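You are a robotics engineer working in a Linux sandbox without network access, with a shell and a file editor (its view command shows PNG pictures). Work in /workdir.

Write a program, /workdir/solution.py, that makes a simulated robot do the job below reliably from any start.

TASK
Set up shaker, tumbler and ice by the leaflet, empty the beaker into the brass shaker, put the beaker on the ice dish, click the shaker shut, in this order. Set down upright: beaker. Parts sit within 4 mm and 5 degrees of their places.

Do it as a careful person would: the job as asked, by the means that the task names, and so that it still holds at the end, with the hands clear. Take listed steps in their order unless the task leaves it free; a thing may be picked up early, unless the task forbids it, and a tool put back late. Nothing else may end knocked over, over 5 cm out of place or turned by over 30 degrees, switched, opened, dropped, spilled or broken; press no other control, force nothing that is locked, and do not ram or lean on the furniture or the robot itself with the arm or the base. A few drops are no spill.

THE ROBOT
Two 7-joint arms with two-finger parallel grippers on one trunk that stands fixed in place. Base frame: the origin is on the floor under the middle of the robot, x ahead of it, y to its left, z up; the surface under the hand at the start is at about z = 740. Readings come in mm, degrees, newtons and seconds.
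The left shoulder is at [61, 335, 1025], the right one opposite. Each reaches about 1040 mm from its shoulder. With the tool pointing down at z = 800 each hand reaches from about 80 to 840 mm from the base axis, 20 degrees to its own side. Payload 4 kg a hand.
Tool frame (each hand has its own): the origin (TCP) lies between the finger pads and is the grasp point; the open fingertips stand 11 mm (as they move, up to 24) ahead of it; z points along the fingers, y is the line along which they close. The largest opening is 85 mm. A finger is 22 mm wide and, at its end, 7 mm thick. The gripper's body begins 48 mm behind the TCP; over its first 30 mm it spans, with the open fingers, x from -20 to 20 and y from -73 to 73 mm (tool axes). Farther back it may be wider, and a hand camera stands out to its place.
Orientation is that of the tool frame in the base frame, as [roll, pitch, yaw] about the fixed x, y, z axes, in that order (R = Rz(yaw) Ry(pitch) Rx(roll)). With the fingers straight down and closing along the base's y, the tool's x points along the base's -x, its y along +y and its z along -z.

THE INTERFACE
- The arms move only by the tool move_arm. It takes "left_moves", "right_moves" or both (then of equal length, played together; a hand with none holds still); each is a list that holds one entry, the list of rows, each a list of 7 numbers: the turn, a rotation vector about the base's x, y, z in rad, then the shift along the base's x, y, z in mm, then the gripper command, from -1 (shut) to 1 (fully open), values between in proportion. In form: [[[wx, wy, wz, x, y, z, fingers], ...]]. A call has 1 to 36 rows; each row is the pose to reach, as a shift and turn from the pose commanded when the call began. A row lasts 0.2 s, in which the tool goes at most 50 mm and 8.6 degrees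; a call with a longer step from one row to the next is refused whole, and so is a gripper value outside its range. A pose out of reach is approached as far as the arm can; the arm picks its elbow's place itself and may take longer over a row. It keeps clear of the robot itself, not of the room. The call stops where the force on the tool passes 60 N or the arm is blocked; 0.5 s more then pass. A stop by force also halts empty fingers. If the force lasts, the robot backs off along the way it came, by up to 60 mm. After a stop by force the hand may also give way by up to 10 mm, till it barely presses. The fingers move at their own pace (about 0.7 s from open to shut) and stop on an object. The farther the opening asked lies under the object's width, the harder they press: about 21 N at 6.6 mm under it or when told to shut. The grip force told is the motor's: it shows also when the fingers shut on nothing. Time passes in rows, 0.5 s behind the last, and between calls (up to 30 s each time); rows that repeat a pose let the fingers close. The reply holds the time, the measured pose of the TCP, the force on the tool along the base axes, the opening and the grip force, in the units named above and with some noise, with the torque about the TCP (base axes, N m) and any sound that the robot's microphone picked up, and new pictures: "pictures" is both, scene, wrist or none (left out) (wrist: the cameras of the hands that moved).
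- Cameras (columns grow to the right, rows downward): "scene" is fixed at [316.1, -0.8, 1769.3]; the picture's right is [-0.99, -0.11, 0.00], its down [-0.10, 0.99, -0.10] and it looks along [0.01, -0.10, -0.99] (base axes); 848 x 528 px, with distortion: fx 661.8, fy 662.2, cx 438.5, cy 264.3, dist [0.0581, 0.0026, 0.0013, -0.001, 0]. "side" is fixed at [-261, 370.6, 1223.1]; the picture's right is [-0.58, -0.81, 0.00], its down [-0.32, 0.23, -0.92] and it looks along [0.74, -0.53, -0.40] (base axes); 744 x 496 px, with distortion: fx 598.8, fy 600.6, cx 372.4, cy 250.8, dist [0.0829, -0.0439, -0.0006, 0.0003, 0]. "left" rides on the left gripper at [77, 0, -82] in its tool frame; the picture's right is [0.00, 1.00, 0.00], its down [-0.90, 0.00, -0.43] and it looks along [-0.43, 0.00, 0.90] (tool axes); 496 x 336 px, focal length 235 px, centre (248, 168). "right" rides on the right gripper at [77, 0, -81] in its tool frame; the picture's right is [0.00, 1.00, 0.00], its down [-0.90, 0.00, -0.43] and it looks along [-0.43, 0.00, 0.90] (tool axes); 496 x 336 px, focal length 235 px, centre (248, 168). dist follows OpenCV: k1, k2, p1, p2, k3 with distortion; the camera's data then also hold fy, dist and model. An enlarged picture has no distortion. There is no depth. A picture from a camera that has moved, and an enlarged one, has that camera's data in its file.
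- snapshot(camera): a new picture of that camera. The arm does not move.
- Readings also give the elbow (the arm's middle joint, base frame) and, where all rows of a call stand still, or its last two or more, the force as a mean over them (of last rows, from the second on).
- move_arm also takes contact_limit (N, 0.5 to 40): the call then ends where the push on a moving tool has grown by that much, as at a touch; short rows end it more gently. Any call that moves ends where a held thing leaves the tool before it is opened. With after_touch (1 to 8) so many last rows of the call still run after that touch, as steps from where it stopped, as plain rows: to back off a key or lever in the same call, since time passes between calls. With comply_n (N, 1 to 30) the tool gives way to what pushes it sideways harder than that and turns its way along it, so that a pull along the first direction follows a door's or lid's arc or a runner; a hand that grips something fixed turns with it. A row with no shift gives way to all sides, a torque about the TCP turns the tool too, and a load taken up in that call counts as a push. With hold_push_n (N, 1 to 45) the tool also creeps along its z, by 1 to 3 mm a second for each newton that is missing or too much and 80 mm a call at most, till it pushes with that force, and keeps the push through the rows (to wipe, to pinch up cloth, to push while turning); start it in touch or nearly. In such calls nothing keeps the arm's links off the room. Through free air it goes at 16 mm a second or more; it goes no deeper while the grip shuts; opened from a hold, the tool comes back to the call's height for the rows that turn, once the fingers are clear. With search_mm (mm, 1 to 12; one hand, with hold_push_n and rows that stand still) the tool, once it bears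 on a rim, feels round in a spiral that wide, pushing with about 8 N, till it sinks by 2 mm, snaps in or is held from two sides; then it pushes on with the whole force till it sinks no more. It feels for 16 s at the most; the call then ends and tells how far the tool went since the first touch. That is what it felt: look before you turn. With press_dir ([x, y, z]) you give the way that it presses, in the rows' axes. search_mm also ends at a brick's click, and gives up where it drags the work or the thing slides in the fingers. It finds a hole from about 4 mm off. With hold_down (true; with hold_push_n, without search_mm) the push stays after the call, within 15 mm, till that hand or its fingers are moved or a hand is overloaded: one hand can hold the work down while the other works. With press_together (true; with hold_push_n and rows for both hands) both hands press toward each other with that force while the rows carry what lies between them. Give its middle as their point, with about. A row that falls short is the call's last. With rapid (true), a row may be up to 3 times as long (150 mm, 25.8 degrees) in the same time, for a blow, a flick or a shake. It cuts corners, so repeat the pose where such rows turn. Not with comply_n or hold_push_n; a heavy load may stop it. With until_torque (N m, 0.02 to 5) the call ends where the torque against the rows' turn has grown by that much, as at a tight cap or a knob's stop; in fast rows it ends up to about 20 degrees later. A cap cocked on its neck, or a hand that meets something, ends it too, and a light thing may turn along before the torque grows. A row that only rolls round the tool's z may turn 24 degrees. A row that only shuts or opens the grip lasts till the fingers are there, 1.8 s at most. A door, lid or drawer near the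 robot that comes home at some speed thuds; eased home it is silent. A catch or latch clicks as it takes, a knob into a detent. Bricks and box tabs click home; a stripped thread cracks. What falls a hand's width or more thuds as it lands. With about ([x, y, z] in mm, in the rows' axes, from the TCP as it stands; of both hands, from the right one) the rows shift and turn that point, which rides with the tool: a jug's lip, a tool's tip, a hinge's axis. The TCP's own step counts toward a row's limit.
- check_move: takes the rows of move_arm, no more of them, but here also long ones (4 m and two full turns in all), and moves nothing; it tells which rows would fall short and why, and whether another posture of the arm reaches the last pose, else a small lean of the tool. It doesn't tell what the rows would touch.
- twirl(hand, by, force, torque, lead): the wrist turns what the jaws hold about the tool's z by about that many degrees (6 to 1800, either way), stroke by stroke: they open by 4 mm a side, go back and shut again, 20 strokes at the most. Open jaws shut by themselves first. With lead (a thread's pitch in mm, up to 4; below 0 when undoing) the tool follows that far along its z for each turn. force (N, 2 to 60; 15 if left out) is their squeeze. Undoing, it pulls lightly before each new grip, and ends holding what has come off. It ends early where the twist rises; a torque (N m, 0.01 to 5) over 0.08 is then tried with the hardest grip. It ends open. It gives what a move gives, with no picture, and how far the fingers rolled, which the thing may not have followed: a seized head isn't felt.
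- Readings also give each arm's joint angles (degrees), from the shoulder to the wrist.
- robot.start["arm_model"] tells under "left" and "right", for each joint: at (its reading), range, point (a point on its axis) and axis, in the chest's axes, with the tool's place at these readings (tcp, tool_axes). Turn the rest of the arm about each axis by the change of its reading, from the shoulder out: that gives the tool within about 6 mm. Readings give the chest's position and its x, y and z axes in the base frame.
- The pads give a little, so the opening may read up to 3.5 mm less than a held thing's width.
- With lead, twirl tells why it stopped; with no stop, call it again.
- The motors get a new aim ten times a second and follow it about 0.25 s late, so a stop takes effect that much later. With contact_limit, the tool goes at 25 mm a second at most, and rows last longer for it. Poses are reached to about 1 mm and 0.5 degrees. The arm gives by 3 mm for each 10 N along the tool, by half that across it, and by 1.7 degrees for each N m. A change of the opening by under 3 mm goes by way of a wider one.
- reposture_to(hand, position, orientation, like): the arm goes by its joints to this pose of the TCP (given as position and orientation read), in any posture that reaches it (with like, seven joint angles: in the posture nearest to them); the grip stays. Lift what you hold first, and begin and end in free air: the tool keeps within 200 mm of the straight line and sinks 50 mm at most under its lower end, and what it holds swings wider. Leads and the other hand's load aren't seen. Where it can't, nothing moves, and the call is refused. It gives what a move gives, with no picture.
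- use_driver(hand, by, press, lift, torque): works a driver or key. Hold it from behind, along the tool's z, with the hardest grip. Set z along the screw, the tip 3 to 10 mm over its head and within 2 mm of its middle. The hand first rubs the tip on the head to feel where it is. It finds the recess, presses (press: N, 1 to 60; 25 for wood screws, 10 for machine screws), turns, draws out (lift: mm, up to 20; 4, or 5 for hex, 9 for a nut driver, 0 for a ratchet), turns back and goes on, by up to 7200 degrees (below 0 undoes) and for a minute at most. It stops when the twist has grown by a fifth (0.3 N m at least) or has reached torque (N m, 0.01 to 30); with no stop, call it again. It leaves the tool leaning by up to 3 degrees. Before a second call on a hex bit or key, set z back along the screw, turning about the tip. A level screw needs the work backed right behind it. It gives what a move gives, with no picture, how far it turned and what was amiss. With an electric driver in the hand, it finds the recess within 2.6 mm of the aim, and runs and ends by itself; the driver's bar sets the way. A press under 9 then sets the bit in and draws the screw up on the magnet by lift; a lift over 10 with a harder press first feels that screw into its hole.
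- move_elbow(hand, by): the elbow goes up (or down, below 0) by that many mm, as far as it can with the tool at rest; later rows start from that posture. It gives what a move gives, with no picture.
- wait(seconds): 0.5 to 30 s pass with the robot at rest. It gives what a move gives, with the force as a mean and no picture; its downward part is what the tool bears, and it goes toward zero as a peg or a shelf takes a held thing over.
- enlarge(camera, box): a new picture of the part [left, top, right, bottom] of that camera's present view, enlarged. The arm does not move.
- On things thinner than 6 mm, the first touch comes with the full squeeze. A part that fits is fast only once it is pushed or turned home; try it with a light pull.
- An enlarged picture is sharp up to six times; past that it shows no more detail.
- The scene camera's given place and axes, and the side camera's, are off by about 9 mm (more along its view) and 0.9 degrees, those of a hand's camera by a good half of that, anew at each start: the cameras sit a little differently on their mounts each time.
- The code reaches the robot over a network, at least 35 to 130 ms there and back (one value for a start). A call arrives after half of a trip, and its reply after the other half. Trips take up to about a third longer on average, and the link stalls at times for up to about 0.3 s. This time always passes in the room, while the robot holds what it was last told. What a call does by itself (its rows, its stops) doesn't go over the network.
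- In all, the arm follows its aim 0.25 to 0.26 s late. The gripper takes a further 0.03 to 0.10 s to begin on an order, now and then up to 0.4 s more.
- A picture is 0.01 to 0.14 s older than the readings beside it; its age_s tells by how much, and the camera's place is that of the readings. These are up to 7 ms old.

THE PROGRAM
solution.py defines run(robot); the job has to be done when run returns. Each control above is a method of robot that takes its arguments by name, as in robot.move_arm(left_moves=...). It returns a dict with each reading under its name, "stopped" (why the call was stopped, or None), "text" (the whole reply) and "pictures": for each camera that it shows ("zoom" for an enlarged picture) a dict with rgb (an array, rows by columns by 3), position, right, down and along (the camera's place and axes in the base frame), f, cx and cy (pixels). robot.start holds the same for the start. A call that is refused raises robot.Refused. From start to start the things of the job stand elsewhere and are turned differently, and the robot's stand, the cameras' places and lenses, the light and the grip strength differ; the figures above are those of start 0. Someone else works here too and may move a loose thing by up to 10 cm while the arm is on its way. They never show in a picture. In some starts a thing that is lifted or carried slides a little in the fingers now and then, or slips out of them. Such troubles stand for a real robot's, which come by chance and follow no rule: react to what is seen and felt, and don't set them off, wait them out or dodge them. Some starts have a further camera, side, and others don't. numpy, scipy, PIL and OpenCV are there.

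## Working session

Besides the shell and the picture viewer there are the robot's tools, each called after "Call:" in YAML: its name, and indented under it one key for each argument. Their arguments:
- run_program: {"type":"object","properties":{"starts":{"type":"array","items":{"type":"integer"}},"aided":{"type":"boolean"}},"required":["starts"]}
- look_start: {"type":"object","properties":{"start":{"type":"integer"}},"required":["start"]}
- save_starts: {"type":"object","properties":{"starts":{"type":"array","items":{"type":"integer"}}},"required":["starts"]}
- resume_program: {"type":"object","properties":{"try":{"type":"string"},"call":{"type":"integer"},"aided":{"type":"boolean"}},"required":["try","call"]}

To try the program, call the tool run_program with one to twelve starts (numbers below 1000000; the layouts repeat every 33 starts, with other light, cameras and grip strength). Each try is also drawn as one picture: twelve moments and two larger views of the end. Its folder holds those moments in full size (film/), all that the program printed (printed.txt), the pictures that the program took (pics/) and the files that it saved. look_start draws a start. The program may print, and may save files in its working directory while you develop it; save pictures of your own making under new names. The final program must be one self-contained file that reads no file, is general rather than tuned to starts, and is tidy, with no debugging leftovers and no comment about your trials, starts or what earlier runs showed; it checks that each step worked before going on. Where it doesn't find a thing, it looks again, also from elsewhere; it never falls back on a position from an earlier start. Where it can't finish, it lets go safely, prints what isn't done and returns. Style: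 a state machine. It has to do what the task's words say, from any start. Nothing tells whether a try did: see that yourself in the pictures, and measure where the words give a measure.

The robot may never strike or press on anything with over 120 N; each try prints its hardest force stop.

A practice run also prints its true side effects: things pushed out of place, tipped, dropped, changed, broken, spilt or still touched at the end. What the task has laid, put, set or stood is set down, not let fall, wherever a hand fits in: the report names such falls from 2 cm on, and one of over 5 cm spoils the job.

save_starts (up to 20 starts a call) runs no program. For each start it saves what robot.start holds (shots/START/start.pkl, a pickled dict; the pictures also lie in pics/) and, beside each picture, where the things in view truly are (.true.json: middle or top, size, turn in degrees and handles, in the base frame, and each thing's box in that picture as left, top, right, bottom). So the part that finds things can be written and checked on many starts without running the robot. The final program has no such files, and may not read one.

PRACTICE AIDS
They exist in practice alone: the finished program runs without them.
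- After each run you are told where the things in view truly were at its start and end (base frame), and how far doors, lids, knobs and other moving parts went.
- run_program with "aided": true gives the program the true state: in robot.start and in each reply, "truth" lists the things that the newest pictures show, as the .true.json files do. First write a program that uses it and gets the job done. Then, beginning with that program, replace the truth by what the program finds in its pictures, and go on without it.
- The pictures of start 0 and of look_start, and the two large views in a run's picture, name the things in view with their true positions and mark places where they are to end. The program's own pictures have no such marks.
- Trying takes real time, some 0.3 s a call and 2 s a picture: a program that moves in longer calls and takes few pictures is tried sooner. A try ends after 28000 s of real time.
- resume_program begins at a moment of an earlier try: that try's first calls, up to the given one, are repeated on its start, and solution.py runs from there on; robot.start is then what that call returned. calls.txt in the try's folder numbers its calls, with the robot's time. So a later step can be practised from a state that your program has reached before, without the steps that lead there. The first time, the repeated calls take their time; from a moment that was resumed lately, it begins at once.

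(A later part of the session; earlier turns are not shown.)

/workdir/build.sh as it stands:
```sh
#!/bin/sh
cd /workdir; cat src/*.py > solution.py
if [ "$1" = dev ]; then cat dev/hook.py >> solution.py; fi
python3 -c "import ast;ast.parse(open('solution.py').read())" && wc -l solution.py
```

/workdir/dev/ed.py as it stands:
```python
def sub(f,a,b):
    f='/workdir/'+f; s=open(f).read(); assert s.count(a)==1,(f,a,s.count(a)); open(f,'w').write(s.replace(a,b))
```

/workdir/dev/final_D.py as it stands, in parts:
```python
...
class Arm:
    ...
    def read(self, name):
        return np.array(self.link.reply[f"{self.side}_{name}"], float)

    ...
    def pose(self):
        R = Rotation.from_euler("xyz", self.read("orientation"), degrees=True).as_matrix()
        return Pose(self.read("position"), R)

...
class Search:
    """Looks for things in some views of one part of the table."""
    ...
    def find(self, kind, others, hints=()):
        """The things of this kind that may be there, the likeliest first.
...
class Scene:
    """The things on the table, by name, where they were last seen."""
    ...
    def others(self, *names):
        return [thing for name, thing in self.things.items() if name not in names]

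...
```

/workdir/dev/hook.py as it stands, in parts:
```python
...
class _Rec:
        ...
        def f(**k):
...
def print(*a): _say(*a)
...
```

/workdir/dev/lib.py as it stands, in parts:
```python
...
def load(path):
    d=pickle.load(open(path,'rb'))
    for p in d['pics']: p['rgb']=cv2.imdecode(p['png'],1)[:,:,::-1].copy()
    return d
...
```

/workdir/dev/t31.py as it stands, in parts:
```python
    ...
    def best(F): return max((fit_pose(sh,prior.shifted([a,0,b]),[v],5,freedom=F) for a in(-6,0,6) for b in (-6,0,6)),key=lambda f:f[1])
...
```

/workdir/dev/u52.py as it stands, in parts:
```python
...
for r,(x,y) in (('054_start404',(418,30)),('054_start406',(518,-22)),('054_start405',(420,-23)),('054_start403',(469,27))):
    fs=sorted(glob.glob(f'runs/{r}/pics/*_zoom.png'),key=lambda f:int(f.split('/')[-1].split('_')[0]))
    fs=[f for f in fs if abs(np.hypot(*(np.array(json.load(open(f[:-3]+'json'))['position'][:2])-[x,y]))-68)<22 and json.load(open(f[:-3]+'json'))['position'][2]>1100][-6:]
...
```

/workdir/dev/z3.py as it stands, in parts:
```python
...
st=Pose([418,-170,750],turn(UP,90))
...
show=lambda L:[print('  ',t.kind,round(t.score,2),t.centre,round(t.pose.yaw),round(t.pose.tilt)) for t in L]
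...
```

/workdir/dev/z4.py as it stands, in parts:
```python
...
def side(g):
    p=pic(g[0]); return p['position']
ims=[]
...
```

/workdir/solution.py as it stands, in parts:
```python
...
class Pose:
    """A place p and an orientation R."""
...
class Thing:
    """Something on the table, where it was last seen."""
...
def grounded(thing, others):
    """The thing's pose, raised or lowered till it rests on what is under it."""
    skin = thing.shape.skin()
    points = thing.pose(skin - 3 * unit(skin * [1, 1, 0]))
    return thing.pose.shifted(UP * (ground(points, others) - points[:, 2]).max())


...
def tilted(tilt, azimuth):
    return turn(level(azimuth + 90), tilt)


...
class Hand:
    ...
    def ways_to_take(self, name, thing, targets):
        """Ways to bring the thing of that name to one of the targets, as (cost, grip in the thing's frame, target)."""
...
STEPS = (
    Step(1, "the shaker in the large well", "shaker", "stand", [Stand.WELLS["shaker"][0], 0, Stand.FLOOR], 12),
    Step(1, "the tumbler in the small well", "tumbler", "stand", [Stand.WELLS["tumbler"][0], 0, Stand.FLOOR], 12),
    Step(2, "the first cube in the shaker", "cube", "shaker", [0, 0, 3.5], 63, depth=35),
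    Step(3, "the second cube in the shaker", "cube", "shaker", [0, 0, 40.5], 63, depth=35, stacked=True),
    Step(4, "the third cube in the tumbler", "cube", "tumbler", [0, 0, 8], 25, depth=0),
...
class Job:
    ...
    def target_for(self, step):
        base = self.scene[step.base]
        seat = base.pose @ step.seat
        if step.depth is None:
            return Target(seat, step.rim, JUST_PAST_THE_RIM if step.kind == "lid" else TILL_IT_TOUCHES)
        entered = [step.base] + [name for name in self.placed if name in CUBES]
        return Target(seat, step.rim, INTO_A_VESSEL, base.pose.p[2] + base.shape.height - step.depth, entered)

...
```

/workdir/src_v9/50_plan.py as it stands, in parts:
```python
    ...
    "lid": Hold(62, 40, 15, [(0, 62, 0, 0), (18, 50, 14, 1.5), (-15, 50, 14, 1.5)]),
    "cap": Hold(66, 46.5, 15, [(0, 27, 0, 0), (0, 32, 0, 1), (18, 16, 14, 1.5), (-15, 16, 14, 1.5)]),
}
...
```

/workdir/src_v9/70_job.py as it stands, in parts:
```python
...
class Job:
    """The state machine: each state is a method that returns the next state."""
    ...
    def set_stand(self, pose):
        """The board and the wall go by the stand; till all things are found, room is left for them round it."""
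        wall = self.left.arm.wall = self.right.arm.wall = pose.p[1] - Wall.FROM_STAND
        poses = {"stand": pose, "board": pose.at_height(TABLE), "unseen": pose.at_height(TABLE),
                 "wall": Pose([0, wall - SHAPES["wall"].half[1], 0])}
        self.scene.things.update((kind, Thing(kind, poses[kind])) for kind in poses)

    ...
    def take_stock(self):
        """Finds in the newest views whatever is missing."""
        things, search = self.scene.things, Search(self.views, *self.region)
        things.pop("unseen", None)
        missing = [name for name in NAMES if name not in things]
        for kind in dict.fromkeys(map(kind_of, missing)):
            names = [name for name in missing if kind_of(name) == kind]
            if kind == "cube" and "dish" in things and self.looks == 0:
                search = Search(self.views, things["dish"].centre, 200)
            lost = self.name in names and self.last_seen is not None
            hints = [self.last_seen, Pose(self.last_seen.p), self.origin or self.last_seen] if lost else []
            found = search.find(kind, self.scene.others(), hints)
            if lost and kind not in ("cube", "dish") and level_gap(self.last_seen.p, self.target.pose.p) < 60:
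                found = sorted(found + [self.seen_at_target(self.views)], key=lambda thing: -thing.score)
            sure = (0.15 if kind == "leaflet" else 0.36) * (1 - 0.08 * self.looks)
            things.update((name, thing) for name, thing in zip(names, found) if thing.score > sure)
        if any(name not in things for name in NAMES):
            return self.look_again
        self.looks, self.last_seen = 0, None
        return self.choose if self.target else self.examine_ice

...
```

```bash
cd /workdir && python3 - <<'E'
exec(open('dev/ed.py').read())
sub('src/70_job.py','''        """Finds in the newest views whatever is missing."""
        things, search = self.scene.things, Search(self.views, *self.region)
''','''        """Finds in the newest views whatever is missing; the leaflet stands beyond the board, facing the robot."""
        things, search = self.scene.things, Search(self.views, *self.region)
        beyond = Search(self.views, things["stand"].pose.p + [230, 0, 0], np.array([110, 480]))
''')
sub('src/70_job.py','''            found = search.find(kind, self.scene.others(), hints)
''','''            found = (beyond if kind == "leaflet" else search).find(kind, self.scene.others(), hints)
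''')
import glob,cv2,json,numpy as np
ims=[]
for r,n in (('087_start485',399),('087_start485',404),('087_start486',420),('087_start486',425),('078_start453',365),('078_start453',370),('087_start479',366),('087_start479',371)):
    E=[int(l.split()[0]) for l in open(f'runs/{r}/calls.txt') if 'enlarge' in l]; P=sorted(glob.glob(f'runs/{r}/pics/*_zoom.png'),key=lambda f:int(f.split('/')[-1].split('_')[0])); f=P[E.index(n)]
    j=json.load(open(f[:-3]+'json')); print(r,n,len(E),len(P),f[-12:],j['position'],j['along'],j['right'])
    ims.append(cv2.resize(cv2.imread(f),(420,285)))
cv2.imwrite('v/c.png',np.vstack([np.hstack(ims[0::2]),np.hstack(ims[1::2])]))
E
./build.sh; cat > dev/z6.py <<'E'
__name__='x'
exec(open('/workdir/dev/z3.py').read())
j=Job.__new__(Job); j.scene=Scene(); j.views=views; j.region=(st.p+[50,0,0],np.array([290,480])); j.looks=0; j.name=j.last_seen=j.target=None
class A: pass
j.left=j.right=A(); j.left.arm=A(); j.set_stand(st); print(j.take_stock().__name__); show(j.scene.others())
E
python3 dev/z6.py
```

```text
087_start485 399 207 207 440_zoom.png [372.1, -193.5, 942.6] [-0.1527, 0.1133, -0.9817] [-0.2491, -0.9658, -0.0727]
087_start485 404 207 207 445_zoom.png [388.8, -191.4, 899.9] [-0.1518, 0.114, -0.9818] [-0.2577, -0.9635, -0.072]
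087_start486 420 404 404 462_zoom.png [228.4, -75.1, 892.7] [0.6837, 0.0015, -0.7297] [-0.0023, 1.0, -0.0001]
087_start486 425 404 404 467_zoom.png [251.0, -76.8, 854.6] [0.6759, 0.0118, -0.7369] [-0.0101, 0.9999, 0.0068]
078_start453 365 129 129 401_zoom.png [224.7, -77.2, 897.5] [0.6789, 0.0002, -0.7343] [0.001, 1.0, 0.0013]
078_start453 370 129 129 407_zoom.png [250.4, -79.3, 856.7] [0.6762, 0.0062, -0.7367] [-0.0135, 0.9999, -0.0039]
087_start479 366 128 128 405_zoom.png [397.3, -415.6, 924.3] [-0.4287, 0.0011, -0.9035] [0.0002, -1.0, -0.0013]
087_start479 371 128 128 410_zoom.png [397.1, -420.5, 879.3] [-0.4262, -0.006, -0.9046] [0.001, -1.0, 0.0062]
2315 solution.py
[ 417.5  -168.88  750.  ] 90.13736833112924 0.7521378650118028
[ 417.29 -170.14  750.  ] 90.06986513120839 0.8150242590248308
examine_ice
   stand 1.0 [ 417.29 -170.14  760.  ] 90 0
   board 1.0 [ 417.29 -170.14  745.  ] 90 0
   wall 1.0 [   0.   -940.14 1250.  ] 0 0
   leaflet 0.52 [ 700.43 -161.98  806.25] -17 0
   dish 0.59 [340.81  18.61 754.53] 175 0
   shaker 0.59 [611.76   1.79 777.9 ] 108 88
   beaker 0.67 [510.86 152.99 805.65] 0 0
   lid 0.63 [ 279.87 -323.39  774.83] 0 8
   strainer 0.67 [ 453.1  -514.81  760.21] 1 13
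   tumbler 0.65 [ 515.49 -257.48  785.76] 0 0
   cap 0.65 [ 296.21 -224.54  757.4 ] 0 15
   cube 0.5 [357.88  83.31 768.5 ] 83 0
   cube 0.49 [362.76  25.24 772.53] 62 0
   cube 0.46 [355.7  123.07 768.5 ] 4 0
```

View /workdir/v/c.png

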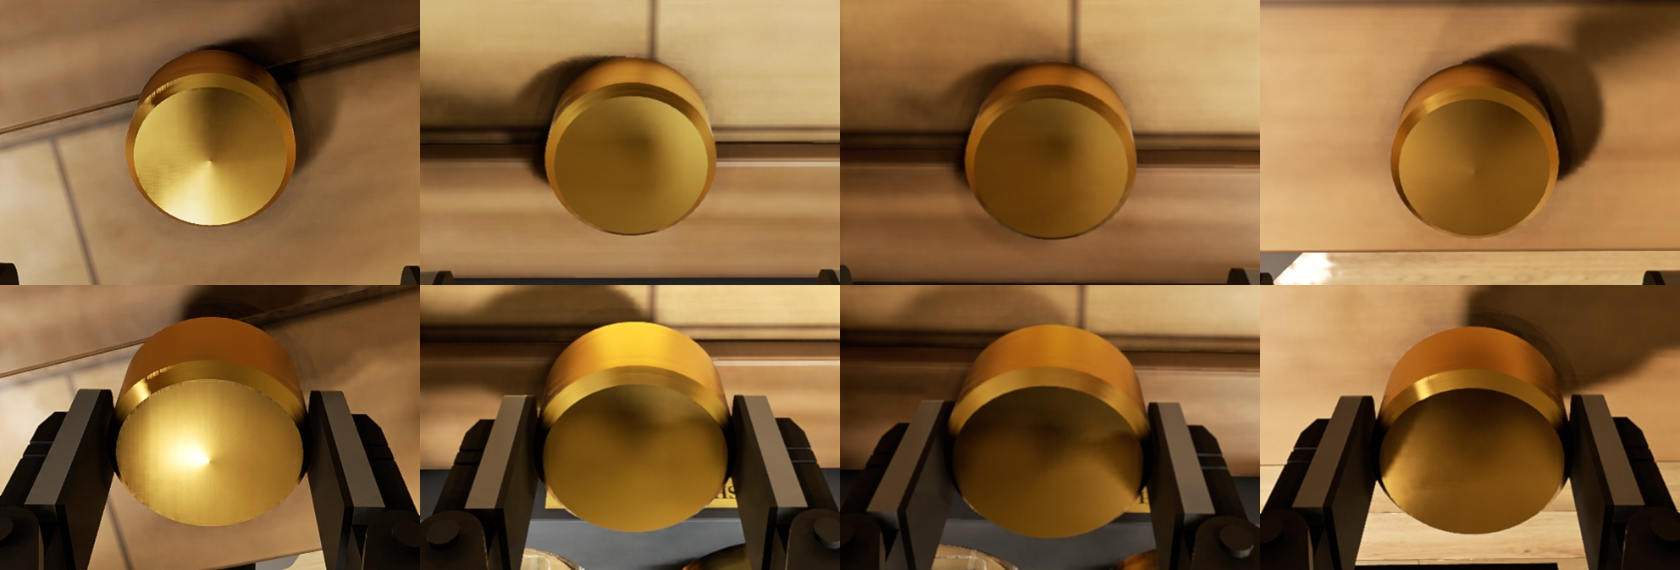

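```bash
cd /workdir && python3 - <<'E'
import glob,re,numpy as np,collections
S=collections.defaultdict(list); N=collections.Counter(); K=collections.Counter()
for f in sorted(glob.glob('/workdir/runs/0[2-6]*/log.txt')):
    kind=None
    for l in open(f):
        m=re.search(r'choose (\w+).* grip \[([^\]]*)\]',l)
        if m: kind=m[1]+(m[2].split()[-1] if m[1] in('cap','lid') else ''); N[kind]+=1
        m=re.search(r'held .*prior err\[([^\]]*)\]',l)
        if m and kind:
            e=np.array(m[1].split(),float)
            if 3.5<e[2]<30: S[kind].append(round(e[2]))
        if 'slipped' in l: K[kind]+=1
for k in N:
    if N[k]>5: print(k,N[k],'slips',K[k],'slides',S[k])
E
grep -n "def fingertip" -A4 src/*.py; grep -n '"cap":\|"lid":' -A1 src/30_shapes.py; grep -n "def hand_body" -A22 src/*.py
```

```text
shaker 94 slips 0 slides [22, 8, 11, 24]
tumbler 100 slips 0 slides [25, 10]
cube 268 slips 0 slides [4, 16, 4, 5, 5]
beaker 105 slips 0 slides [24, 4, 10, 19]
strainer 97 slips 2 slides [9, 6, 6, 7]
lid62. 78 slips 5 slides [23, 27]
cap32. 92 slips 1 slides [5, 4, 5, 5, 5, 5, 5, 5, 4, 5, 5, 5, 4, 4, 5, 5, 4, 5, 4, 4, 4, 4, 4, 4, 4, 4, 4, 4, 4, 4, 4, 4, 4]
cap29.5 15 slips 0 slides []
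lid63.5 18 slips 0 slides [6]
dish 13 slips 0 slides []
src/30_shapes.py:285:def fingertip(opening):
src/30_shapes.py-286-    """How far the fingertips stand ahead of the TCP."""
src/30_shapes.py-287-    return float(np.sqrt(57 ** 2 - (opening / 2 - 6.2) ** 2) - 33)
src/30_shapes.py-288-
src/30_shapes.py-289-
244:    "lid": Round([(43.4, 0), (43.4, 10.4), (39.8, 20), (32, 31), (19.8, 41), (19.8, 58)], [(19.15, 57.8)],
245-                 bead=0.6, under=[43.4, 42]),
246:    "cap": Round([(22.3, 0), (22.3, 19.9), (19.9, 23.6), (1, 23.7)], [(22.3, 19.9), (19.9, 23.6)], under=[22.3, 20.2]),
247-}
src/30_shapes.py:315:def hand_body(opening):
src/30_shapes.py-316-    """Balls that fill the hand and the wrist, as centres and radii."""
src/30_shapes.py-317-    balls = []
src/30_shapes.py-318-    for half, corners in finger_parts(opening):
src/30_shapes.py-319-        for a, b in zip(corners, corners[1:] + corners[:1]):
src/30_shapes.py-320-            for y, z in np.linspace(a, b, int(np.hypot(a[0] - b[0], a[1] - b[1]) / 9) + 1, endpoint=False):
src/30_shapes.py-321-                balls += [(x, side * y, z, 0) for x in (-half, 0, half) for side in (1, -1)]
src/30_shapes.py-322-    balls += [(0, 0, -112, 40), (0, 0, -145, 45), (0, 0, -185, 47), (0, 0, -230, 47), (0, 0, -275, 50), (0, 0, -315, 55)]
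src/30_shapes.py-323-    balls += [(82 + x, y, -93 + x / 2, 18) for x in (-12, 12) for y in (-12, 12)] + [(55, 0, -125, 18)]
src/30_shapes.py-324-    balls += [(60, y, -185, 28) for y in (-25, 0, 25)] + [(-45, 0, -150, 28)]
src/30_shapes.py-325-    balls = np.array(balls, float)
src/30_shapes.py-326-    return balls[:, :3], balls[:, 3]
src/30_shapes.py-327-
src/30_shapes.py-328-
```

```bash
cd /workdir; grep -h -A4 "choose cap" runs/06*/log.txt | grep "held" | cut -c1-90 | head -4; for d in runs/087* runs/078* runs/077*; do echo $d $(wc -l < $d/calls.txt) $(ls -tr --time-style=+%H:%M -l $d/pics | awk 'NR==2{print $6} END{print $6}') $(date -r $d/calls.txt +%H:%M); done; python3 - <<'E'
exec(open('dev/ed.py').read())
sub('src/50_plan.py','[(0, 27, 0, 0), (0, 32, 0, 1), (18, 16, 14, 1.5), (-15, 16, 14, 1.5)]','[(0, 26, 0, 0), (0, 29, 0, 3.5), (0, 32, 0, 5.5), (18, 16, 14, 6), (-15, 16, 14, 6)]')
E
./build.sh; awk 'length>125' solution.py; head -30 dev/y4.py
```

```text
  #329 held 0.73 w46.0 prior err[-1.5 -0.1  0.5] t0/0 fit err[-2.   0.8  0.4] t0/0
  #332 held 0.73 w46.0 prior err[-1.8  0.  -0.1] t0/1 fit err[-1.8 -0.2 -0.4] t1/1
  #345 held 0.73 w45.9 prior err[-0.3  0.1  0. ] t0/0 fit err[-1.4  0.8  0.1] t0/0
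  #348 held 0.72 w45.9 prior err[-1.3  1.4  0.7] t0/0 fit err[-1.2  1.4  0.2] t0/0
runs/087_start457 354 00:00 00:00 00:00
runs/087_start458 714 00:00 00:00 00:00
runs/087_start459 454 00:00 00:00 00:00
runs/087_start474 401 00:00 00:00 00:00
runs/087_start479 398 00:00 00:00 00:00
runs/087_start485 518 00:00 00:00 00:00
runs/087_start486 844 00:00 00:00 00:00
runs/078_start452 579 00:00 00:00 00:00
runs/078_start453 395 00:00 00:00 00:00
runs/078_start454 351 00:00 00:00 00:00
runs/078_start455 399 00:00 00:00 00:00
runs/078_start456 364 00:00 00:00 00:00
runs/077_start447 360 00:00 00:00 00:00
runs/077_start448 356 00:00 00:00 00:00
runs/077_start449 359 00:00 00:00 00:00
runs/077_start450 354 00:00 00:00 00:00
runs/077_start451 374 00:00 00:00 00:00
2315 solution.py
exec(open('/workdir/dev/lib.py').read())
import json
L=pickle.load(open('/workdir/runs/062_start410/log.pkl','rb'))
class Rb: start=L['start']
j=Job(Rb); j.set_stand(Pose([468,-120,750],turn(UP,90))); del j.scene.things['unseen']
for n,p in (('shaker',[468,-73,758]),('tumbler',[468,-173,758]),('beaker',[518,238,740])): j.scene.things[n]=Thing(n,Pose(p))
def V(k):
    d=json.load(open(f'/workdir/runs/078_start452/pics/{k}_zoom.json')); d['rgb']=cv2.imread(f'/workdir/runs/078_start452/pics/{k}_zoom.png')[:,:,::-1].copy(); return View(d,Pose())
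if __name__=='__main__':
  views=[V(343),V(346)]
  th=fit_resting('dish',Pose([349,91,748],turn(UP,84)),views,7,j.scene.others()); print(th.centre,th.pose.tilt,th.pose.axis,th.score)
  for name,pose in [('fit',th.pose)]+[(f'{t} {dx}',grounded(Thing('dish',Pose([349+dx,91,748],tilted(t,174)@turn(UP,84))),j.scene.others('dish'))) for t in (6,9,12) for dx in (0,3)]:
    th=j.scene.things['dish']=Thing('dish',pose); place=j.scene.free_place('dish',pose)
    hold=HOLDS['dish']; g=[Body(85).gaps([pose@grip],[j.scene['board']])[0] for grip,_ in hold.grips]
    print(name,th.centre,place and place.p,[len(h.ways_to_take('dish',th,[Target(place)])) for h in (j.left,j.right)],*g)
```

```bash
cd /workdir && cat > dev/z7.py <<'E'
__name__='x'
exec(open('/workdir/dev/y4.py').read())
j.scene.things['lid']=Thing('lid',Pose([468,-73,867])); T=j.target_for(STEPS[-1])
for p,t in (([319,-419,740],0),([420,-350,750],0),([348,-171,745],15),([350,-77,745],18),([590,-300,745],-16)):
    th=Thing('cap',Pose(p,tilted(t,180))); th.pose=grounded(th,j.scene.others()); j.scene.things['cap']=th; t0=time.time()
    W=sorted([(w[0],h.arm.side,w[1].p[2]) for h in (j.left,j.right) for w in h.ways_to_take('cap',th,[T])]); best={}
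    for c,s,z in W: best.setdefault(round(z,1),(round(c,1),s))
    print(p,best,round(time.time()-t0,1))
E
python3 dev/z7.py | sed 's/np.float64//g'; cp solution.py dev/final_E.py
```

```text
[319, -419, 740] {(26.0): ((12.3), 'right'), (29.0): ((14.3), 'right'), (32.0): ((15.6), 'right'), (29.5): ((16.4), 'right'), (29.3): ((18.8), 'right')} 1.0
[420, -350, 750] {(26.0): ((11.7), 'right'), (29.0): ((13.6), 'right'), (32.0): ((14.7), 'right'), (29.5): ((16.8), 'right'), (29.3): ((18.0), 'right')} 1.0
[348, -171, 745] {(26.0): ((15.2), 'left'), (29.0): ((17.1), 'left'), (32.0): ((18.1), 'left'), (29.3): ((18.4), 'right'), (29.5): ((18.4), 'right')} 1.3
[350, -77, 745] {(26.0): ((15.3), 'right'), (29.0): ((16.8), 'right'), (32.0): ((17.6), 'right'), (29.5): ((18.9), 'right'), (29.3): ((19.2), 'right')} 1.3
[590, -300, 745] {(26.0): ((11.9), 'right'), (29.0): ((14.0), 'right'), (32.0): ((15.2), 'right'), (29.3): ((16.1), 'right'), (29.5): ((18.2), 'right')} 0.8
```

Call:
run_program:
  starts: [460,461,462,463,491]

```text
start 460: the program ran to its end; ended at 558 s after 366 calls; force stops 0; side effects: none; picture: runs/088_start460/film.png
truly, at the start (base frame, mm): brass shaker middle [410.0, 186.0, 809.0], turned -177.0 degrees; low tumbler middle [446.0, -191.0, 786.0], turned -36.0 degrees; big ice cube middle [305.0, 270.0, 772.0], turned -3.0 degrees; big ice cube middle [305.0, 208.0, 772.0], turned 4.0 degrees; big ice cube middle [305.0, 146.0, 772.0], turned -1.0 degrees; beaker middle [415.0, 360.0, 796.0], turned -12.0 degrees; ice dish middle [305.0, 208.0, 754.0], turned -90.0 degrees; strainer insert middle [346.0, -387.0, 754.0], turned 91.0 degrees; domed shaker lid middle [233.0, -56.0, 775.0], turned 156.0 degrees; shaker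 cap middle [459.0, -304.0, 762.0], turned 89.0 degrees
truly, at the end (base frame, mm): brass shaker middle [369.0, 30.0, 817.0], turned -178.0 degrees; low tumbler middle [367.0, -74.0, 794.0], turned -36.0 degrees; big ice cube middle [366.0, -73.0, 784.0], turned 0.0 degrees; big ice cube middle [368.0, 30.0, 817.0], turned 1.0 degrees; big ice cube middle [368.0, 31.0, 780.0], turned 1.0 degrees; beaker middle [305.0, 208.0, 810.0], turned -41.0 degrees; ice dish middle [305.0, 208.0, 754.0], turned -90.0 degrees; strainer insert middle [369.0, 30.0, 882.0], turned 85.0 degrees; domed shaker lid middle [369.0, 30.0, 896.0], turned 159.0 degrees; shaker cap middle [369.0, 30.0, 919.0], turned 88.0 degrees
Done: the shaker in the large well
Done: the tumbler in the small well
Done: the first cube in the shaker
Done: the second cube in the shaker
Done: the third cube in the tumbler
Done: the ice dish lying level
Done: the beaker emptied into the shaker and stood on the dish
Done: the strainer in the shaker
Done: the lid clicked on
Done: the cap clicked on
The job is done.

start 461: the program ran to its end; ended at 494 s after 394 calls; force stops 0; side effects: none; picture: runs/088_start461/film.png
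truly, at the start (base frame, mm): brass shaker middle [723.0, 69.0, 777.0], turned 89.0 degrees; low tumbler middle [648.0, -182.0, 781.0], turned -135.0 degrees; big ice cube middle [455.0, 170.0, 772.0], turned -3.0 degrees; big ice cube middle [455.0, 108.0, 772.0], turned 4.0 degrees; big ice cube middle [455.0, 46.0, 772.0], turned -1.0 degrees; beaker middle [615.0, 245.0, 796.0], turned 65.0 degrees; ice dish middle [455.0, 108.0, 754.0], turned -90.0 degrees; strainer insert middle [395.0, -173.0, 760.0], turned -13.0 degrees; domed shaker lid middle [604.0, -337.0, 779.0], turned -80.0 degrees; shaker cap middle [435.0, -393.0, 762.0], turned 24.0 degrees
truly, at the end (base frame, mm): brass shaker middle [519.0, -70.0, 817.0], turned 146.0 degrees; low tumbler middle [519.0, -173.0, 794.0], turned -155.0 degrees; big ice cube middle [518.0, -172.0, 784.0], turned -1.0 degrees; big ice cube middle [517.0, -70.0, 817.0], turned -1.0 degrees; big ice cube middle [519.0, -69.0, 780.0], turned 0.0 degrees; beaker middle [454.0, 107.0, 810.0], turned 36.0 degrees; ice dish middle [455.0, 108.0, 754.0], turned -90.0 degrees; strainer insert middle [519.0, -70.0, 882.0], turned -11.0 degrees; domed shaker lid middle [519.0, -70.0, 896.0], turned -80.0 degrees; shaker cap middle [519.0, -70.0, 919.0], turned 25.0 degrees
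Done: the shaker in the large well
Done: the tumbler in the small well
Done: the first cube in the shaker
Done: the second cube in the shaker
Done: the third cube in the tumbler
Done: the ice dish lying level
Done: the beaker emptied into the shaker and stood on the dish
Done: the strainer in the shaker
Done: the lid clicked on
Done: the cap clicked on
The job is done.

start 462: the program ran to its end; ended at 604 s after 404 calls; force stops 0; side effects: none; picture: runs/088_start462/film.png
truly, at the start (base frame, mm): brass shaker middle [547.0, -8.0, 798.0], turned 24.0 degrees; low tumbler middle [433.0, -392.0, 786.0], turned -104.0 degrees; big ice cube middle [305.0, 170.0, 772.0], turned -3.0 degrees; big ice cube middle [305.0, 108.0, 772.0], turned 4.0 degrees; big ice cube middle [305.0, 46.0, 772.0], turned -1.0 degrees; beaker middle [454.0, 150.0, 806.0], turned -16.0 degrees; ice dish middle [305.0, 108.0, 754.0], turned -90.0 degrees; strainer insert middle [497.0, -149.0, 759.0], turned 28.0 degrees; domed shaker lid middle [316.0, -300.0, 779.0], turned -90.0 degrees; shaker cap middle [214.0, -158.0, 752.0], turned 29.0 degrees; slate stand middle [368.0, -120.0, 760.0], turned -90.0 degrees; shaker board middle [368.0, -120.0, 745.0], turned -90.0 degrees; leaflet middle [705.0, -106.0, 873.0], turned -80.0 degrees
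truly, at the end (base frame, mm): brass shaker middle [368.0, -71.0, 817.0], turned 118.0 degrees; low tumbler middle [367.0, -173.0, 794.0], turned -104.0 degrees; big ice cube middle [366.0, -172.0, 784.0], turned 0.0 degrees; big ice cube middle [368.0, -72.0, 817.0], turned 0.0 degrees; big ice cube middle [368.0, -71.0, 780.0], turned 0.0 degrees; beaker middle [306.0, 107.0, 810.0], turned -33.0 degrees; ice dish middle [305.0, 108.0, 754.0], turned -90.0 degrees; strainer insert middle [368.0, -70.0, 882.0], turned 31.0 degrees; domed shaker lid middle [368.0, -71.0, 896.0], turned -86.0 degrees; shaker cap middle [368.0, -71.0, 919.0], turned 56.0 degrees
Done: the shaker in the large well
Done: the tumbler in the small well
Done: the first cube in the shaker
Done: the second cube in the shaker
Done: the third cube in the tumbler
Done: the ice dish lying level
Trouble: the beaker slipped out of the fingers
Done: the beaker emptied into the shaker and stood on the dish
Done: the strainer in the shaker
Done: the lid clicked on
Done: the cap clicked on
The job is done.

start 463: the program ran to its end; ended at 519 s after 367 calls; force stops 0; side effects: none; picture: runs/088_start463/film.png
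truly, at the start (base frame, mm): brass shaker middle [664.0, 113.0, 799.0], turned -101.0 degrees; low tumbler middle [621.0, -96.0, 786.0], turned -165.0 degrees; big ice cube middle [455.0, 220.0, 772.0], turned -3.0 degrees; big ice cube middle [455.0, 158.0, 772.0], turned 4.0 degrees; big ice cube middle [455.0, 96.0, 772.0], turned -1.0 degrees; beaker middle [599.0, 294.0, 796.0], turned 134.0 degrees; ice dish middle [455.0, 158.0, 754.0], turned -90.0 degrees; strainer insert middle [586.0, -433.0, 759.0], turned 119.0 degrees; domed shaker lid middle [402.0, -278.0, 777.0], turned 138.0 degrees; shaker cap middle [417.0, -406.0, 757.0], turned -117.0 degrees; slate stand middle [518.0, -70.0, 760.0], turned -90.0 degrees; shaker board middle [518.0, -70.0, 745.0], turned -90.0 degrees
truly, at the end (base frame, mm): brass shaker middle [519.0, -21.0, 817.0], turned -131.0 degrees; low tumbler middle [517.0, -122.0, 794.0], turned 153.0 degrees; big ice cube middle [518.0, -21.0, 817.0], turned 0.0 degrees; big ice cube middle [517.0, -122.0, 784.0], turned 0.0 degrees; big ice cube middle [519.0, -20.0, 780.0], turned 0.0 degrees; beaker middle [455.0, 158.0, 810.0], turned 119.0 degrees; ice dish middle [455.0, 158.0, 754.0], turned -90.0 degrees; strainer insert middle [520.0, -21.0, 882.0], turned 130.0 degrees; domed shaker lid middle [519.0, -21.0, 896.0], turned 141.0 degrees; shaker cap middle [519.0, -21.0, 919.0], turned -118.0 degrees
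Done: the shaker in the large well
Done: the tumbler in the small well
Done: the first cube in the shaker
Done: the second cube in the shaker
Done: the third cube in the tumbler
Done: the ice dish lying level
Done: the beaker emptied into the shaker and stood on the dish
Done: the strainer in the shaker
Done: the lid clicked on
Done: the cap clicked on
The job is done.

start 491: the program ran to its end; ended at 506 s after 358 calls; force stops 0; side effects: none; picture: runs/088_start491/film.png
truly, at the start (base frame, mm): brass shaker middle [612.0, 2.0, 777.0], turned 116.0 degrees; low tumbler middle [516.0, -258.0, 786.0], turned 176.0 degrees; big ice cube middle [356.0, 124.0, 768.0], turned 2.0 degrees; big ice cube middle [358.0, 84.0, 768.0], turned -8.0 degrees; big ice cube middle [363.0, 25.0, 772.0], turned -31.0 degrees; beaker middle [512.0, 153.0, 806.0], turned 148.0 degrees; ice dish middle [342.0, 18.0, 754.0], turned -5.0 degrees; strainer insert middle [453.0, -515.0, 760.0], turned -106.0 degrees; domed shaker lid middle [280.0, -324.0, 775.0], turned 82.0 degrees; shaker cap middle [296.0, -225.0, 758.0], turned -147.0 degrees; slate stand middle [418.0, -170.0, 760.0], turned -90.0 degrees; shaker board middle [418.0, -170.0, 745.0], turned -90.0 degrees
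truly, at the end (base frame, mm): brass shaker middle [420.0, -123.0, 817.0], turned 52.0 degrees; low tumbler middle [417.0, -223.0, 794.0], turned 131.0 degrees; big ice cube middle [421.0, -123.0, 817.0], turned -1.0 degrees; big ice cube middle [417.0, -222.0, 784.0], turned -4.0 degrees; big ice cube middle [420.0, -121.0, 780.0], turned 0.0 degrees; beaker middle [343.0, 19.0, 810.0], turned 127.0 degrees; ice dish middle [342.0, 18.0, 754.0], turned -5.0 degrees; strainer insert middle [420.0, -122.0, 882.0], turned -107.0 degrees; domed shaker lid middle [420.0, -123.0, 896.0], turned 81.0 degrees; shaker cap middle [420.0, -123.0, 919.0], turned 156.0 degrees
Done: the shaker in the large well
Done: the tumbler in the small well
Done: the first cube in the shaker
Done: the second cube in the shaker
Done: the third cube in the tumbler
Done: the ice dish lying level
Done: the beaker emptied into the shaker and stood on the dish
Done: the strainer in the shaker
Done: the lid clicked on
Done: the cap clicked on
The job is done.
```

Call:
run_program:
  starts: [464,465,466,467,468]

```text
start 464: the program ran to its end; ended at 554 s after 363 calls; force stops 0; side effects: none; picture: runs/089_start464/film.png
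truly, at the start (base frame, mm): brass shaker middle [464.0, 136.0, 809.0], turned 110.0 degrees; low tumbler middle [347.0, -232.0, 786.0], turned 63.0 degrees; big ice cube middle [305.0, 220.0, 772.0], turned -3.0 degrees; big ice cube middle [305.0, 158.0, 772.0], turned 4.0 degrees; big ice cube middle [305.0, 96.0, 772.0], turned -1.0 degrees; beaker middle [401.0, 291.0, 796.0], turned -176.0 degrees; ice dish middle [305.0, 158.0, 754.0], turned -90.0 degrees; strainer insert middle [464.0, -392.0, 763.0], turned -50.0 degrees; domed shaker lid middle [511.0, -106.0, 774.0], turned -177.0 degrees; shaker cap middle [326.0, -415.0, 758.0], turned 45.0 degrees; leaflet middle [684.0, -63.0, 873.0], turned -91.0 degrees; slate stand middle [368.0, -70.0, 760.0], turned -90.0 degrees; shaker board middle [368.0, -70.0, 745.0], turned -90.0 degrees
truly, at the end (base frame, mm): brass shaker middle [368.0, -21.0, 817.0], turned 109.0 degrees; low tumbler middle [369.0, -123.0, 794.0], turned 63.0 degrees; big ice cube middle [367.0, -123.0, 784.0], turned 0.0 degrees; big ice cube middle [369.0, -18.0, 817.0], turned 0.0 degrees; big ice cube middle [370.0, -18.0, 780.0], turned 1.0 degrees; beaker middle [303.0, 157.0, 810.0], turned 168.0 degrees; ice dish middle [305.0, 158.0, 754.0], turned -90.0 degrees; strainer insert middle [367.0, -22.0, 882.0], turned -46.0 degrees; domed shaker lid middle [368.0, -21.0, 896.0], turned 180.0 degrees; shaker cap middle [368.0, -21.0, 919.0], turned 126.0 degrees
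Done: the shaker in the large well
Done: the tumbler in the small well
Done: the first cube in the shaker
Done: the second cube in the shaker
Done: the third cube in the tumbler
Done: the ice dish lying level
Done: the beaker emptied into the shaker and stood on the dish
Done: the strainer in the shaker
Done: the lid clicked on
Done: the cap clicked on
The job is done.

start 465: the program ran to its end; ended at 586 s after 384 calls; force stops 0; side effects: none; picture: runs/089_start465/film.png
truly, at the start (base frame, mm): brass shaker middle [645.0, 126.0, 777.0], turned -90.0 degrees; low tumbler middle [594.0, -229.0, 782.0], turned 24.0 degrees; big ice cube middle [405.0, 220.0, 772.0], turned -3.0 degrees; big ice cube middle [405.0, 158.0, 772.0], turned 4.0 degrees; big ice cube middle [405.0, 96.0, 772.0], turned -1.0 degrees; beaker middle [496.0, 235.0, 806.0], turned -109.0 degrees; ice dish middle [405.0, 158.0, 754.0], turned -90.0 degrees; strainer insert middle [522.0, -392.0, 763.0], turned 104.0 degrees; domed shaker lid middle [326.0, -160.0, 774.0], turned 54.0 degrees; shaker cap middle [350.0, -333.0, 758.0], turned -36.0 degrees; slate stand middle [468.0, -70.0, 760.0], turned -90.0 degrees; shaker board middle [468.0, -70.0, 745.0], turned -90.0 degrees
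truly, at the end (base frame, mm): brass shaker middle [469.0, -24.0, 817.0], turned 105.0 degrees; low tumbler middle [468.0, -124.0, 794.0], turned 14.0 degrees; big ice cube middle [469.0, -124.0, 784.0], turned 90.0 degrees; big ice cube middle [470.0, -26.0, 817.0], turned 1.0 degrees; big ice cube middle [468.0, -25.0, 780.0], turned 0.0 degrees; beaker middle [406.0, 157.0, 810.0], turned -110.0 degrees; ice dish middle [405.0, 158.0, 754.0], turned -90.0 degrees; strainer insert middle [469.0, -24.0, 882.0], turned 105.0 degrees; domed shaker lid middle [469.0, -24.0, 896.0], turned 59.0 degrees; shaker cap middle [469.0, -24.0, 919.0], turned -47.0 degrees
Done: the shaker in the large well
Done: the tumbler in the small well
Done: the first cube in the shaker
Done: the second cube in the shaker
Done: the third cube in the tumbler
Done: the ice dish lying level
Done: the beaker emptied into the shaker and stood on the dish
Done: the strainer in the shaker
Done: the lid clicked on
Trouble: there is no clear way
Done: the cap clicked on
The job is done.

start 466: the program ran to its end; ended at 512 s after 357 calls; force stops 0; side effects: none; picture: runs/089_start466/film.png
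truly, at the start (base frame, mm): brass shaker middle [589.0, 127.0, 809.0], turned 177.0 degrees; low tumbler middle [662.0, -194.0, 776.0], turned -158.0 degrees; big ice cube middle [455.0, 220.0, 772.0], turned -3.0 degrees; big ice cube middle [455.0, 158.0, 772.0], turned 4.0 degrees; big ice cube middle [455.0, 96.0, 772.0], turned -1.0 degrees; beaker middle [637.0, 287.0, 796.0], turned 97.0 degrees; ice dish middle [455.0, 158.0, 754.0], turned -90.0 degrees; strainer insert middle [371.0, -366.0, 753.0], turned -66.0 degrees; domed shaker lid middle [373.0, -54.0, 774.0], turned -147.0 degrees; shaker cap middle [530.0, -247.0, 762.0], turned -47.0 degrees; slate stand middle [518.0, -70.0, 760.0], turned -90.0 degrees; shaker board middle [518.0, -70.0, 745.0], turned -90.0 degrees
truly, at the end (base frame, mm): brass shaker middle [520.0, -21.0, 817.0], turned 176.0 degrees; low tumbler middle [517.0, -124.0, 794.0], turned 141.0 degrees; big ice cube middle [520.0, -20.0, 817.0], turned -1.0 degrees; big ice cube middle [517.0, -124.0, 784.0], turned 0.0 degrees; big ice cube middle [521.0, -22.0, 780.0], turned 0.0 degrees; beaker middle [456.0, 157.0, 810.0], turned 81.0 degrees; ice dish middle [455.0, 158.0, 754.0], turned -90.0 degrees; strainer insert middle [519.0, -20.0, 882.0], turned -65.0 degrees; domed shaker lid middle [520.0, -21.0, 896.0], turned -145.0 degrees; shaker cap middle [520.0, -21.0, 919.0], turned -47.0 degrees
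Done: the shaker in the large well
Done: the tumbler in the small well
Done: the first cube in the shaker
Done: the second cube in the shaker
Done: the third cube in the tumbler
Done: the ice dish lying level
Done: the beaker emptied into the shaker and stood on the dish
Done: the strainer in the shaker
Done: the lid clicked on
Done: the cap clicked on
The job is done.

start 467: the program ran to its end; ended at 548 s after 360 calls; force stops 0; side effects: none; picture: runs/089_start467/film.png
truly, at the start (base frame, mm): brass shaker middle [619.0, 143.0, 777.0], turned 106.0 degrees; low tumbler middle [573.0, -270.0, 776.0], turned 57.0 degrees; big ice cube middle [355.0, 220.0, 772.0], turned -3.0 degrees; big ice cube middle [355.0, 158.0, 772.0], turned 4.0 degrees; big ice cube middle [355.0, 96.0, 772.0], turned -1.0 degrees; beaker middle [487.0, 258.0, 806.0], turned -175.0 degrees; ice dish middle [355.0, 158.0, 754.0], turned -90.0 degrees; strainer insert middle [543.0, -412.0, 759.0], turned 43.0 degrees; domed shaker lid middle [544.0, -157.0, 776.0], turned -99.0 degrees; shaker cap middle [414.0, -399.0, 762.0], turned 38.0 degrees; slate stand middle [418.0, -70.0, 760.0], turned -90.0 degrees; shaker board middle [418.0, -70.0, 745.0], turned -90.0 degrees; leaflet middle [742.0, -122.0, 873.0], turned -88.0 degrees
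truly, at the end (base frame, mm): brass shaker middle [418.0, -23.0, 817.0], turned 32.0 degrees; low tumbler middle [418.0, -123.0, 794.0], turned 58.0 degrees; big ice cube middle [417.0, -122.0, 784.0], turned 0.0 degrees; big ice cube middle [418.0, -23.0, 817.0], turned 0.0 degrees; big ice cube middle [418.0, -23.0, 780.0], turned 0.0 degrees; beaker middle [355.0, 158.0, 810.0], turned 153.0 degrees; ice dish middle [355.0, 158.0, 754.0], turned -90.0 degrees; strainer insert middle [418.0, -23.0, 882.0], turned 62.0 degrees; domed shaker lid middle [418.0, -23.0, 896.0], turned -102.0 degrees; shaker cap middle [418.0, -23.0, 919.0], turned 37.0 degrees
Done: the shaker in the large well
Done: the tumbler in the small well
Done: the first cube in the shaker
Done: the second cube in the shaker
Done: the third cube in the tumbler
Done: the ice dish lying level
Done: the beaker emptied into the shaker and stood on the dish
Done: the strainer in the shaker
Done: the lid clicked on
Done: the cap clicked on
The job is done.

start 468: the program ran to its end; ended at 666 s after 491 calls; force stops 0; side effects: none; picture: runs/089_start468/film.png
truly, at the start (base frame, mm): brass shaker middle [663.0, 41.0, 799.0], turned -82.0 degrees; low tumbler middle [647.0, -237.0, 781.0], turned -47.0 degrees; big ice cube middle [455.0, 221.0, 768.0], turned -2.0 degrees; big ice cube middle [452.0, 179.0, 768.0], turned 5.0 degrees; big ice cube middle [441.0, 128.0, 772.0], turned 13.0 degrees; beaker middle [613.0, 242.0, 806.0], turned 57.0 degrees; ice dish middle [464.0, 116.0, 754.0], turned 12.0 degrees; strainer insert middle [447.0, -447.0, 753.0], turned -51.0 degrees; domed shaker lid middle [653.0, -105.0, 775.0], turned -148.0 degrees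; shaker cap middle [666.0, -353.0, 752.0], turned -139.0 degrees; slate stand middle [518.0, -70.0, 760.0], turned -90.0 degrees; shaker board middle [518.0, -70.0, 745.0], turned -90.0 degrees
truly, at the end (base frame, mm): brass shaker middle [520.0, -22.0, 817.0], turned -27.0 degrees; low tumbler middle [518.0, -123.0, 794.0], turned -50.0 degrees; big ice cube middle [519.0, -21.0, 780.0], turned 0.0 degrees; big ice cube middle [520.0, -21.0, 817.0], turned 0.0 degrees; big ice cube middle [517.0, -123.0, 784.0], turned 0.0 degrees; beaker middle [466.0, 114.0, 810.0], turned 36.0 degrees; ice dish middle [464.0, 116.0, 754.0], turned 12.0 degrees; strainer insert middle [519.0, -22.0, 882.0], turned -67.0 degrees; domed shaker lid middle [520.0, -22.0, 896.0], turned -144.0 degrees; shaker cap middle [520.0, -22.0, 919.0], turned -147.0 degrees
Trouble: the shaker is not where it was
Done: the shaker in the large well
Done: the tumbler in the small well
Done: the first cube in the shaker
Done: the second cube in the shaker
Done: the third cube in the tumbler
Done: the ice dish lying level
Trouble: the beaker is not at its place
Done: the beaker emptied into the shaker and stood on the dish
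Trouble: the strainer slipped out of the fingers
Done: the strainer in the shaker
Done: the lid clicked on
Trouble: the cap slipped out of the fingers
Done: the cap clicked on
The job is done.
```

```bash
cd /workdir && rm -rf __pycache__ && cmp solution.py runs/089_start468/solution.py && cmp solution.py dev/final_E.py && echo same; grep -n "^import\|^from" solution.py; grep -n -i "open(\|pickle\|truth\|_say\|debug\|todo\|start [0-9]" solution.py; head -16 solution.py
```

```text
same
5:from itertools import islice, product
7:import cv2
8:import numpy as np
9:from scipy.spatial.transform import Rotation
"""Sets up a cocktail shaker by its leaflet, fills it from the beaker and clicks it shut.

Lengths are in mm, angles in degrees, forces in N; places are in the robot's base frame.
"""
from itertools import islice, product

import cv2
import numpy as np
from scipy.spatial.transform import Rotation

UP = np.array([0.0, 0.0, 1.0])
HANDS = ("left", "right")
TABLE = 740.0
FULL_OPENING = 85.0
WRIST = 310.0
MOST_ROWS = 36
```

View /workdir/runs/088_start462/film.png

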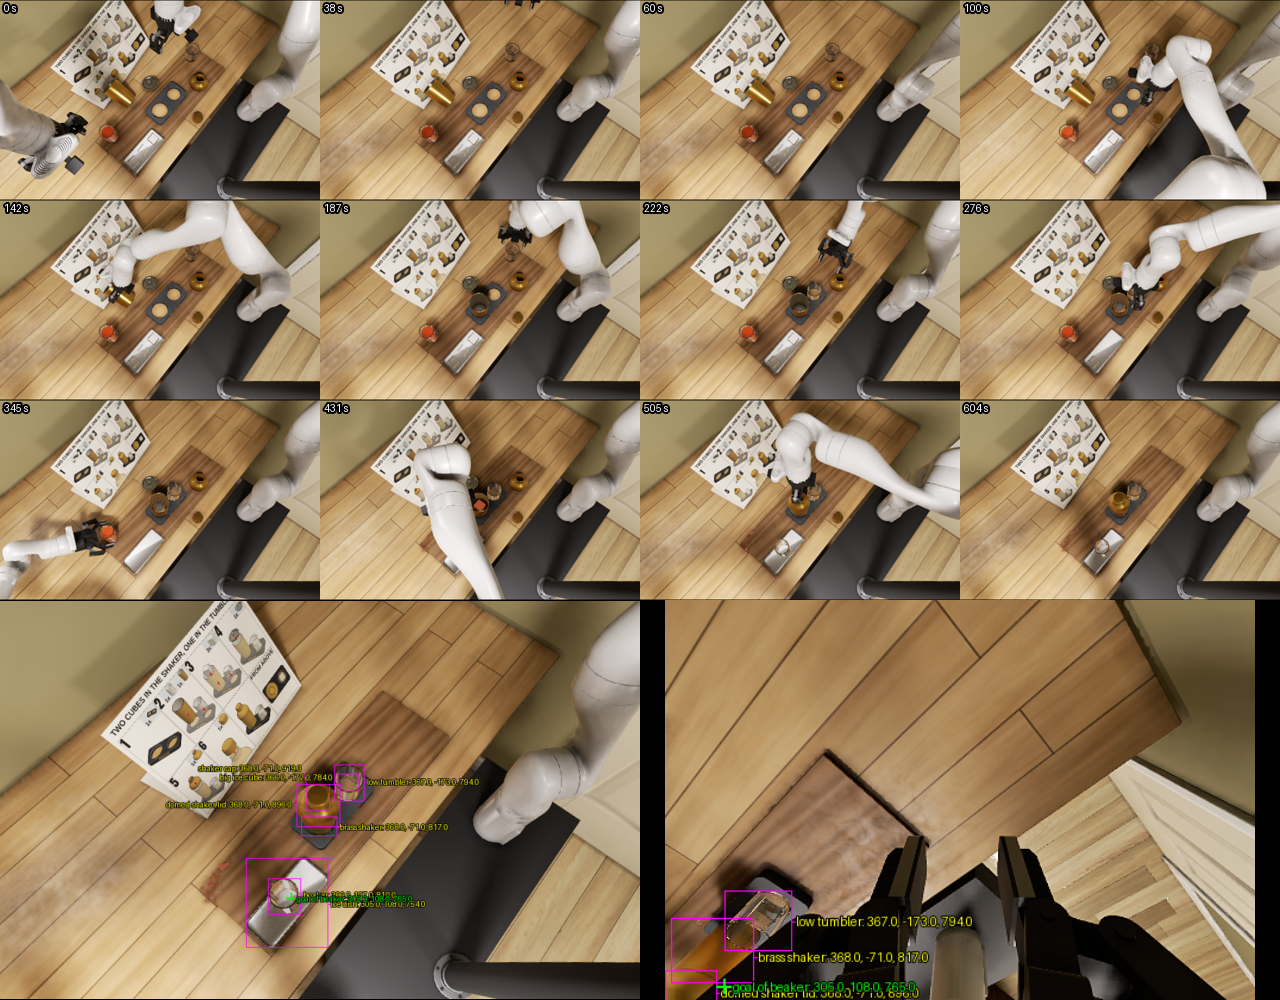

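View /workdir/runs/089_start468/film.png

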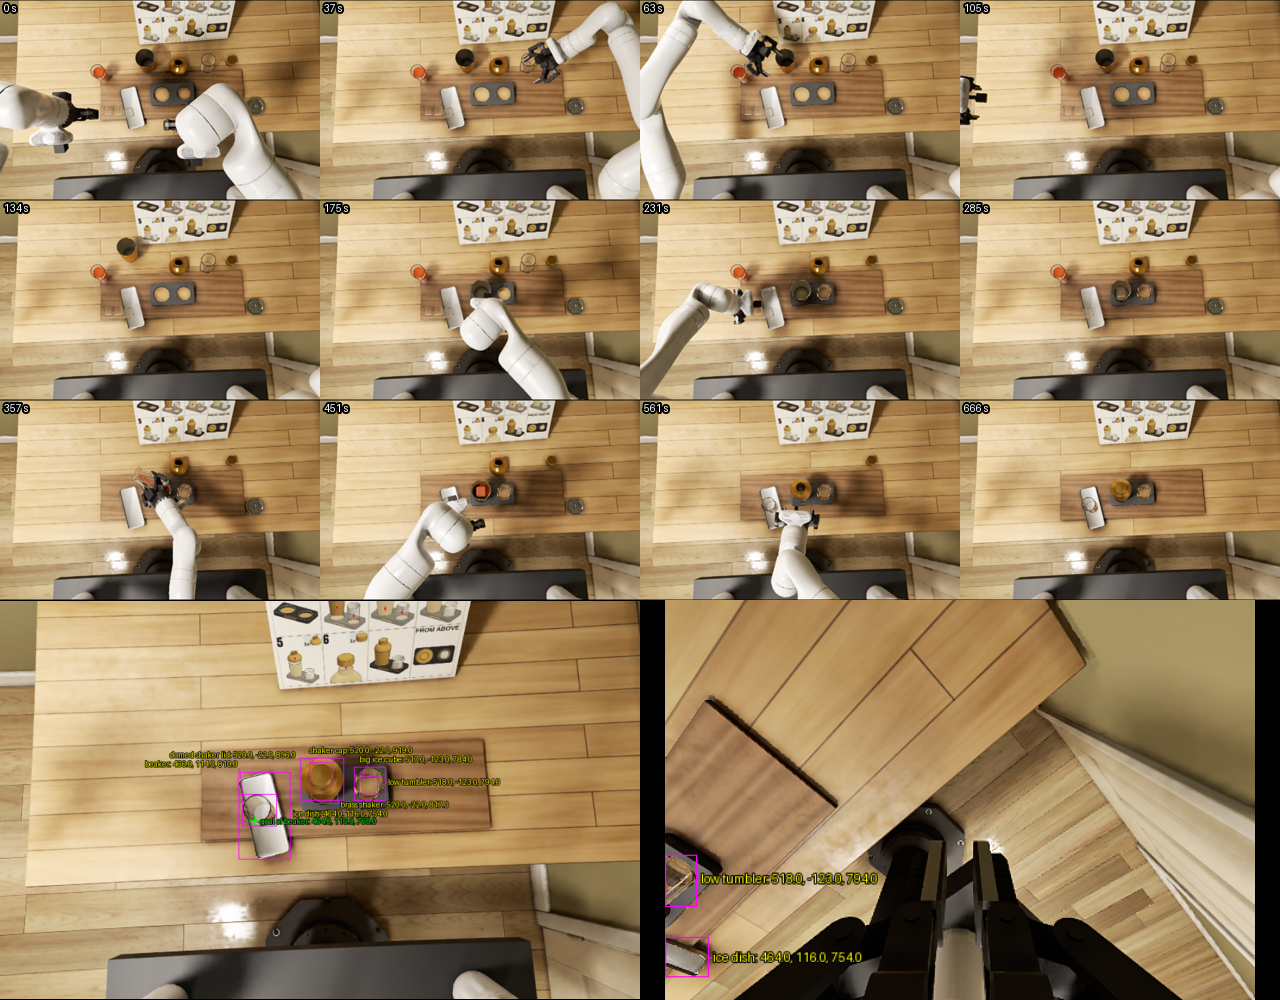

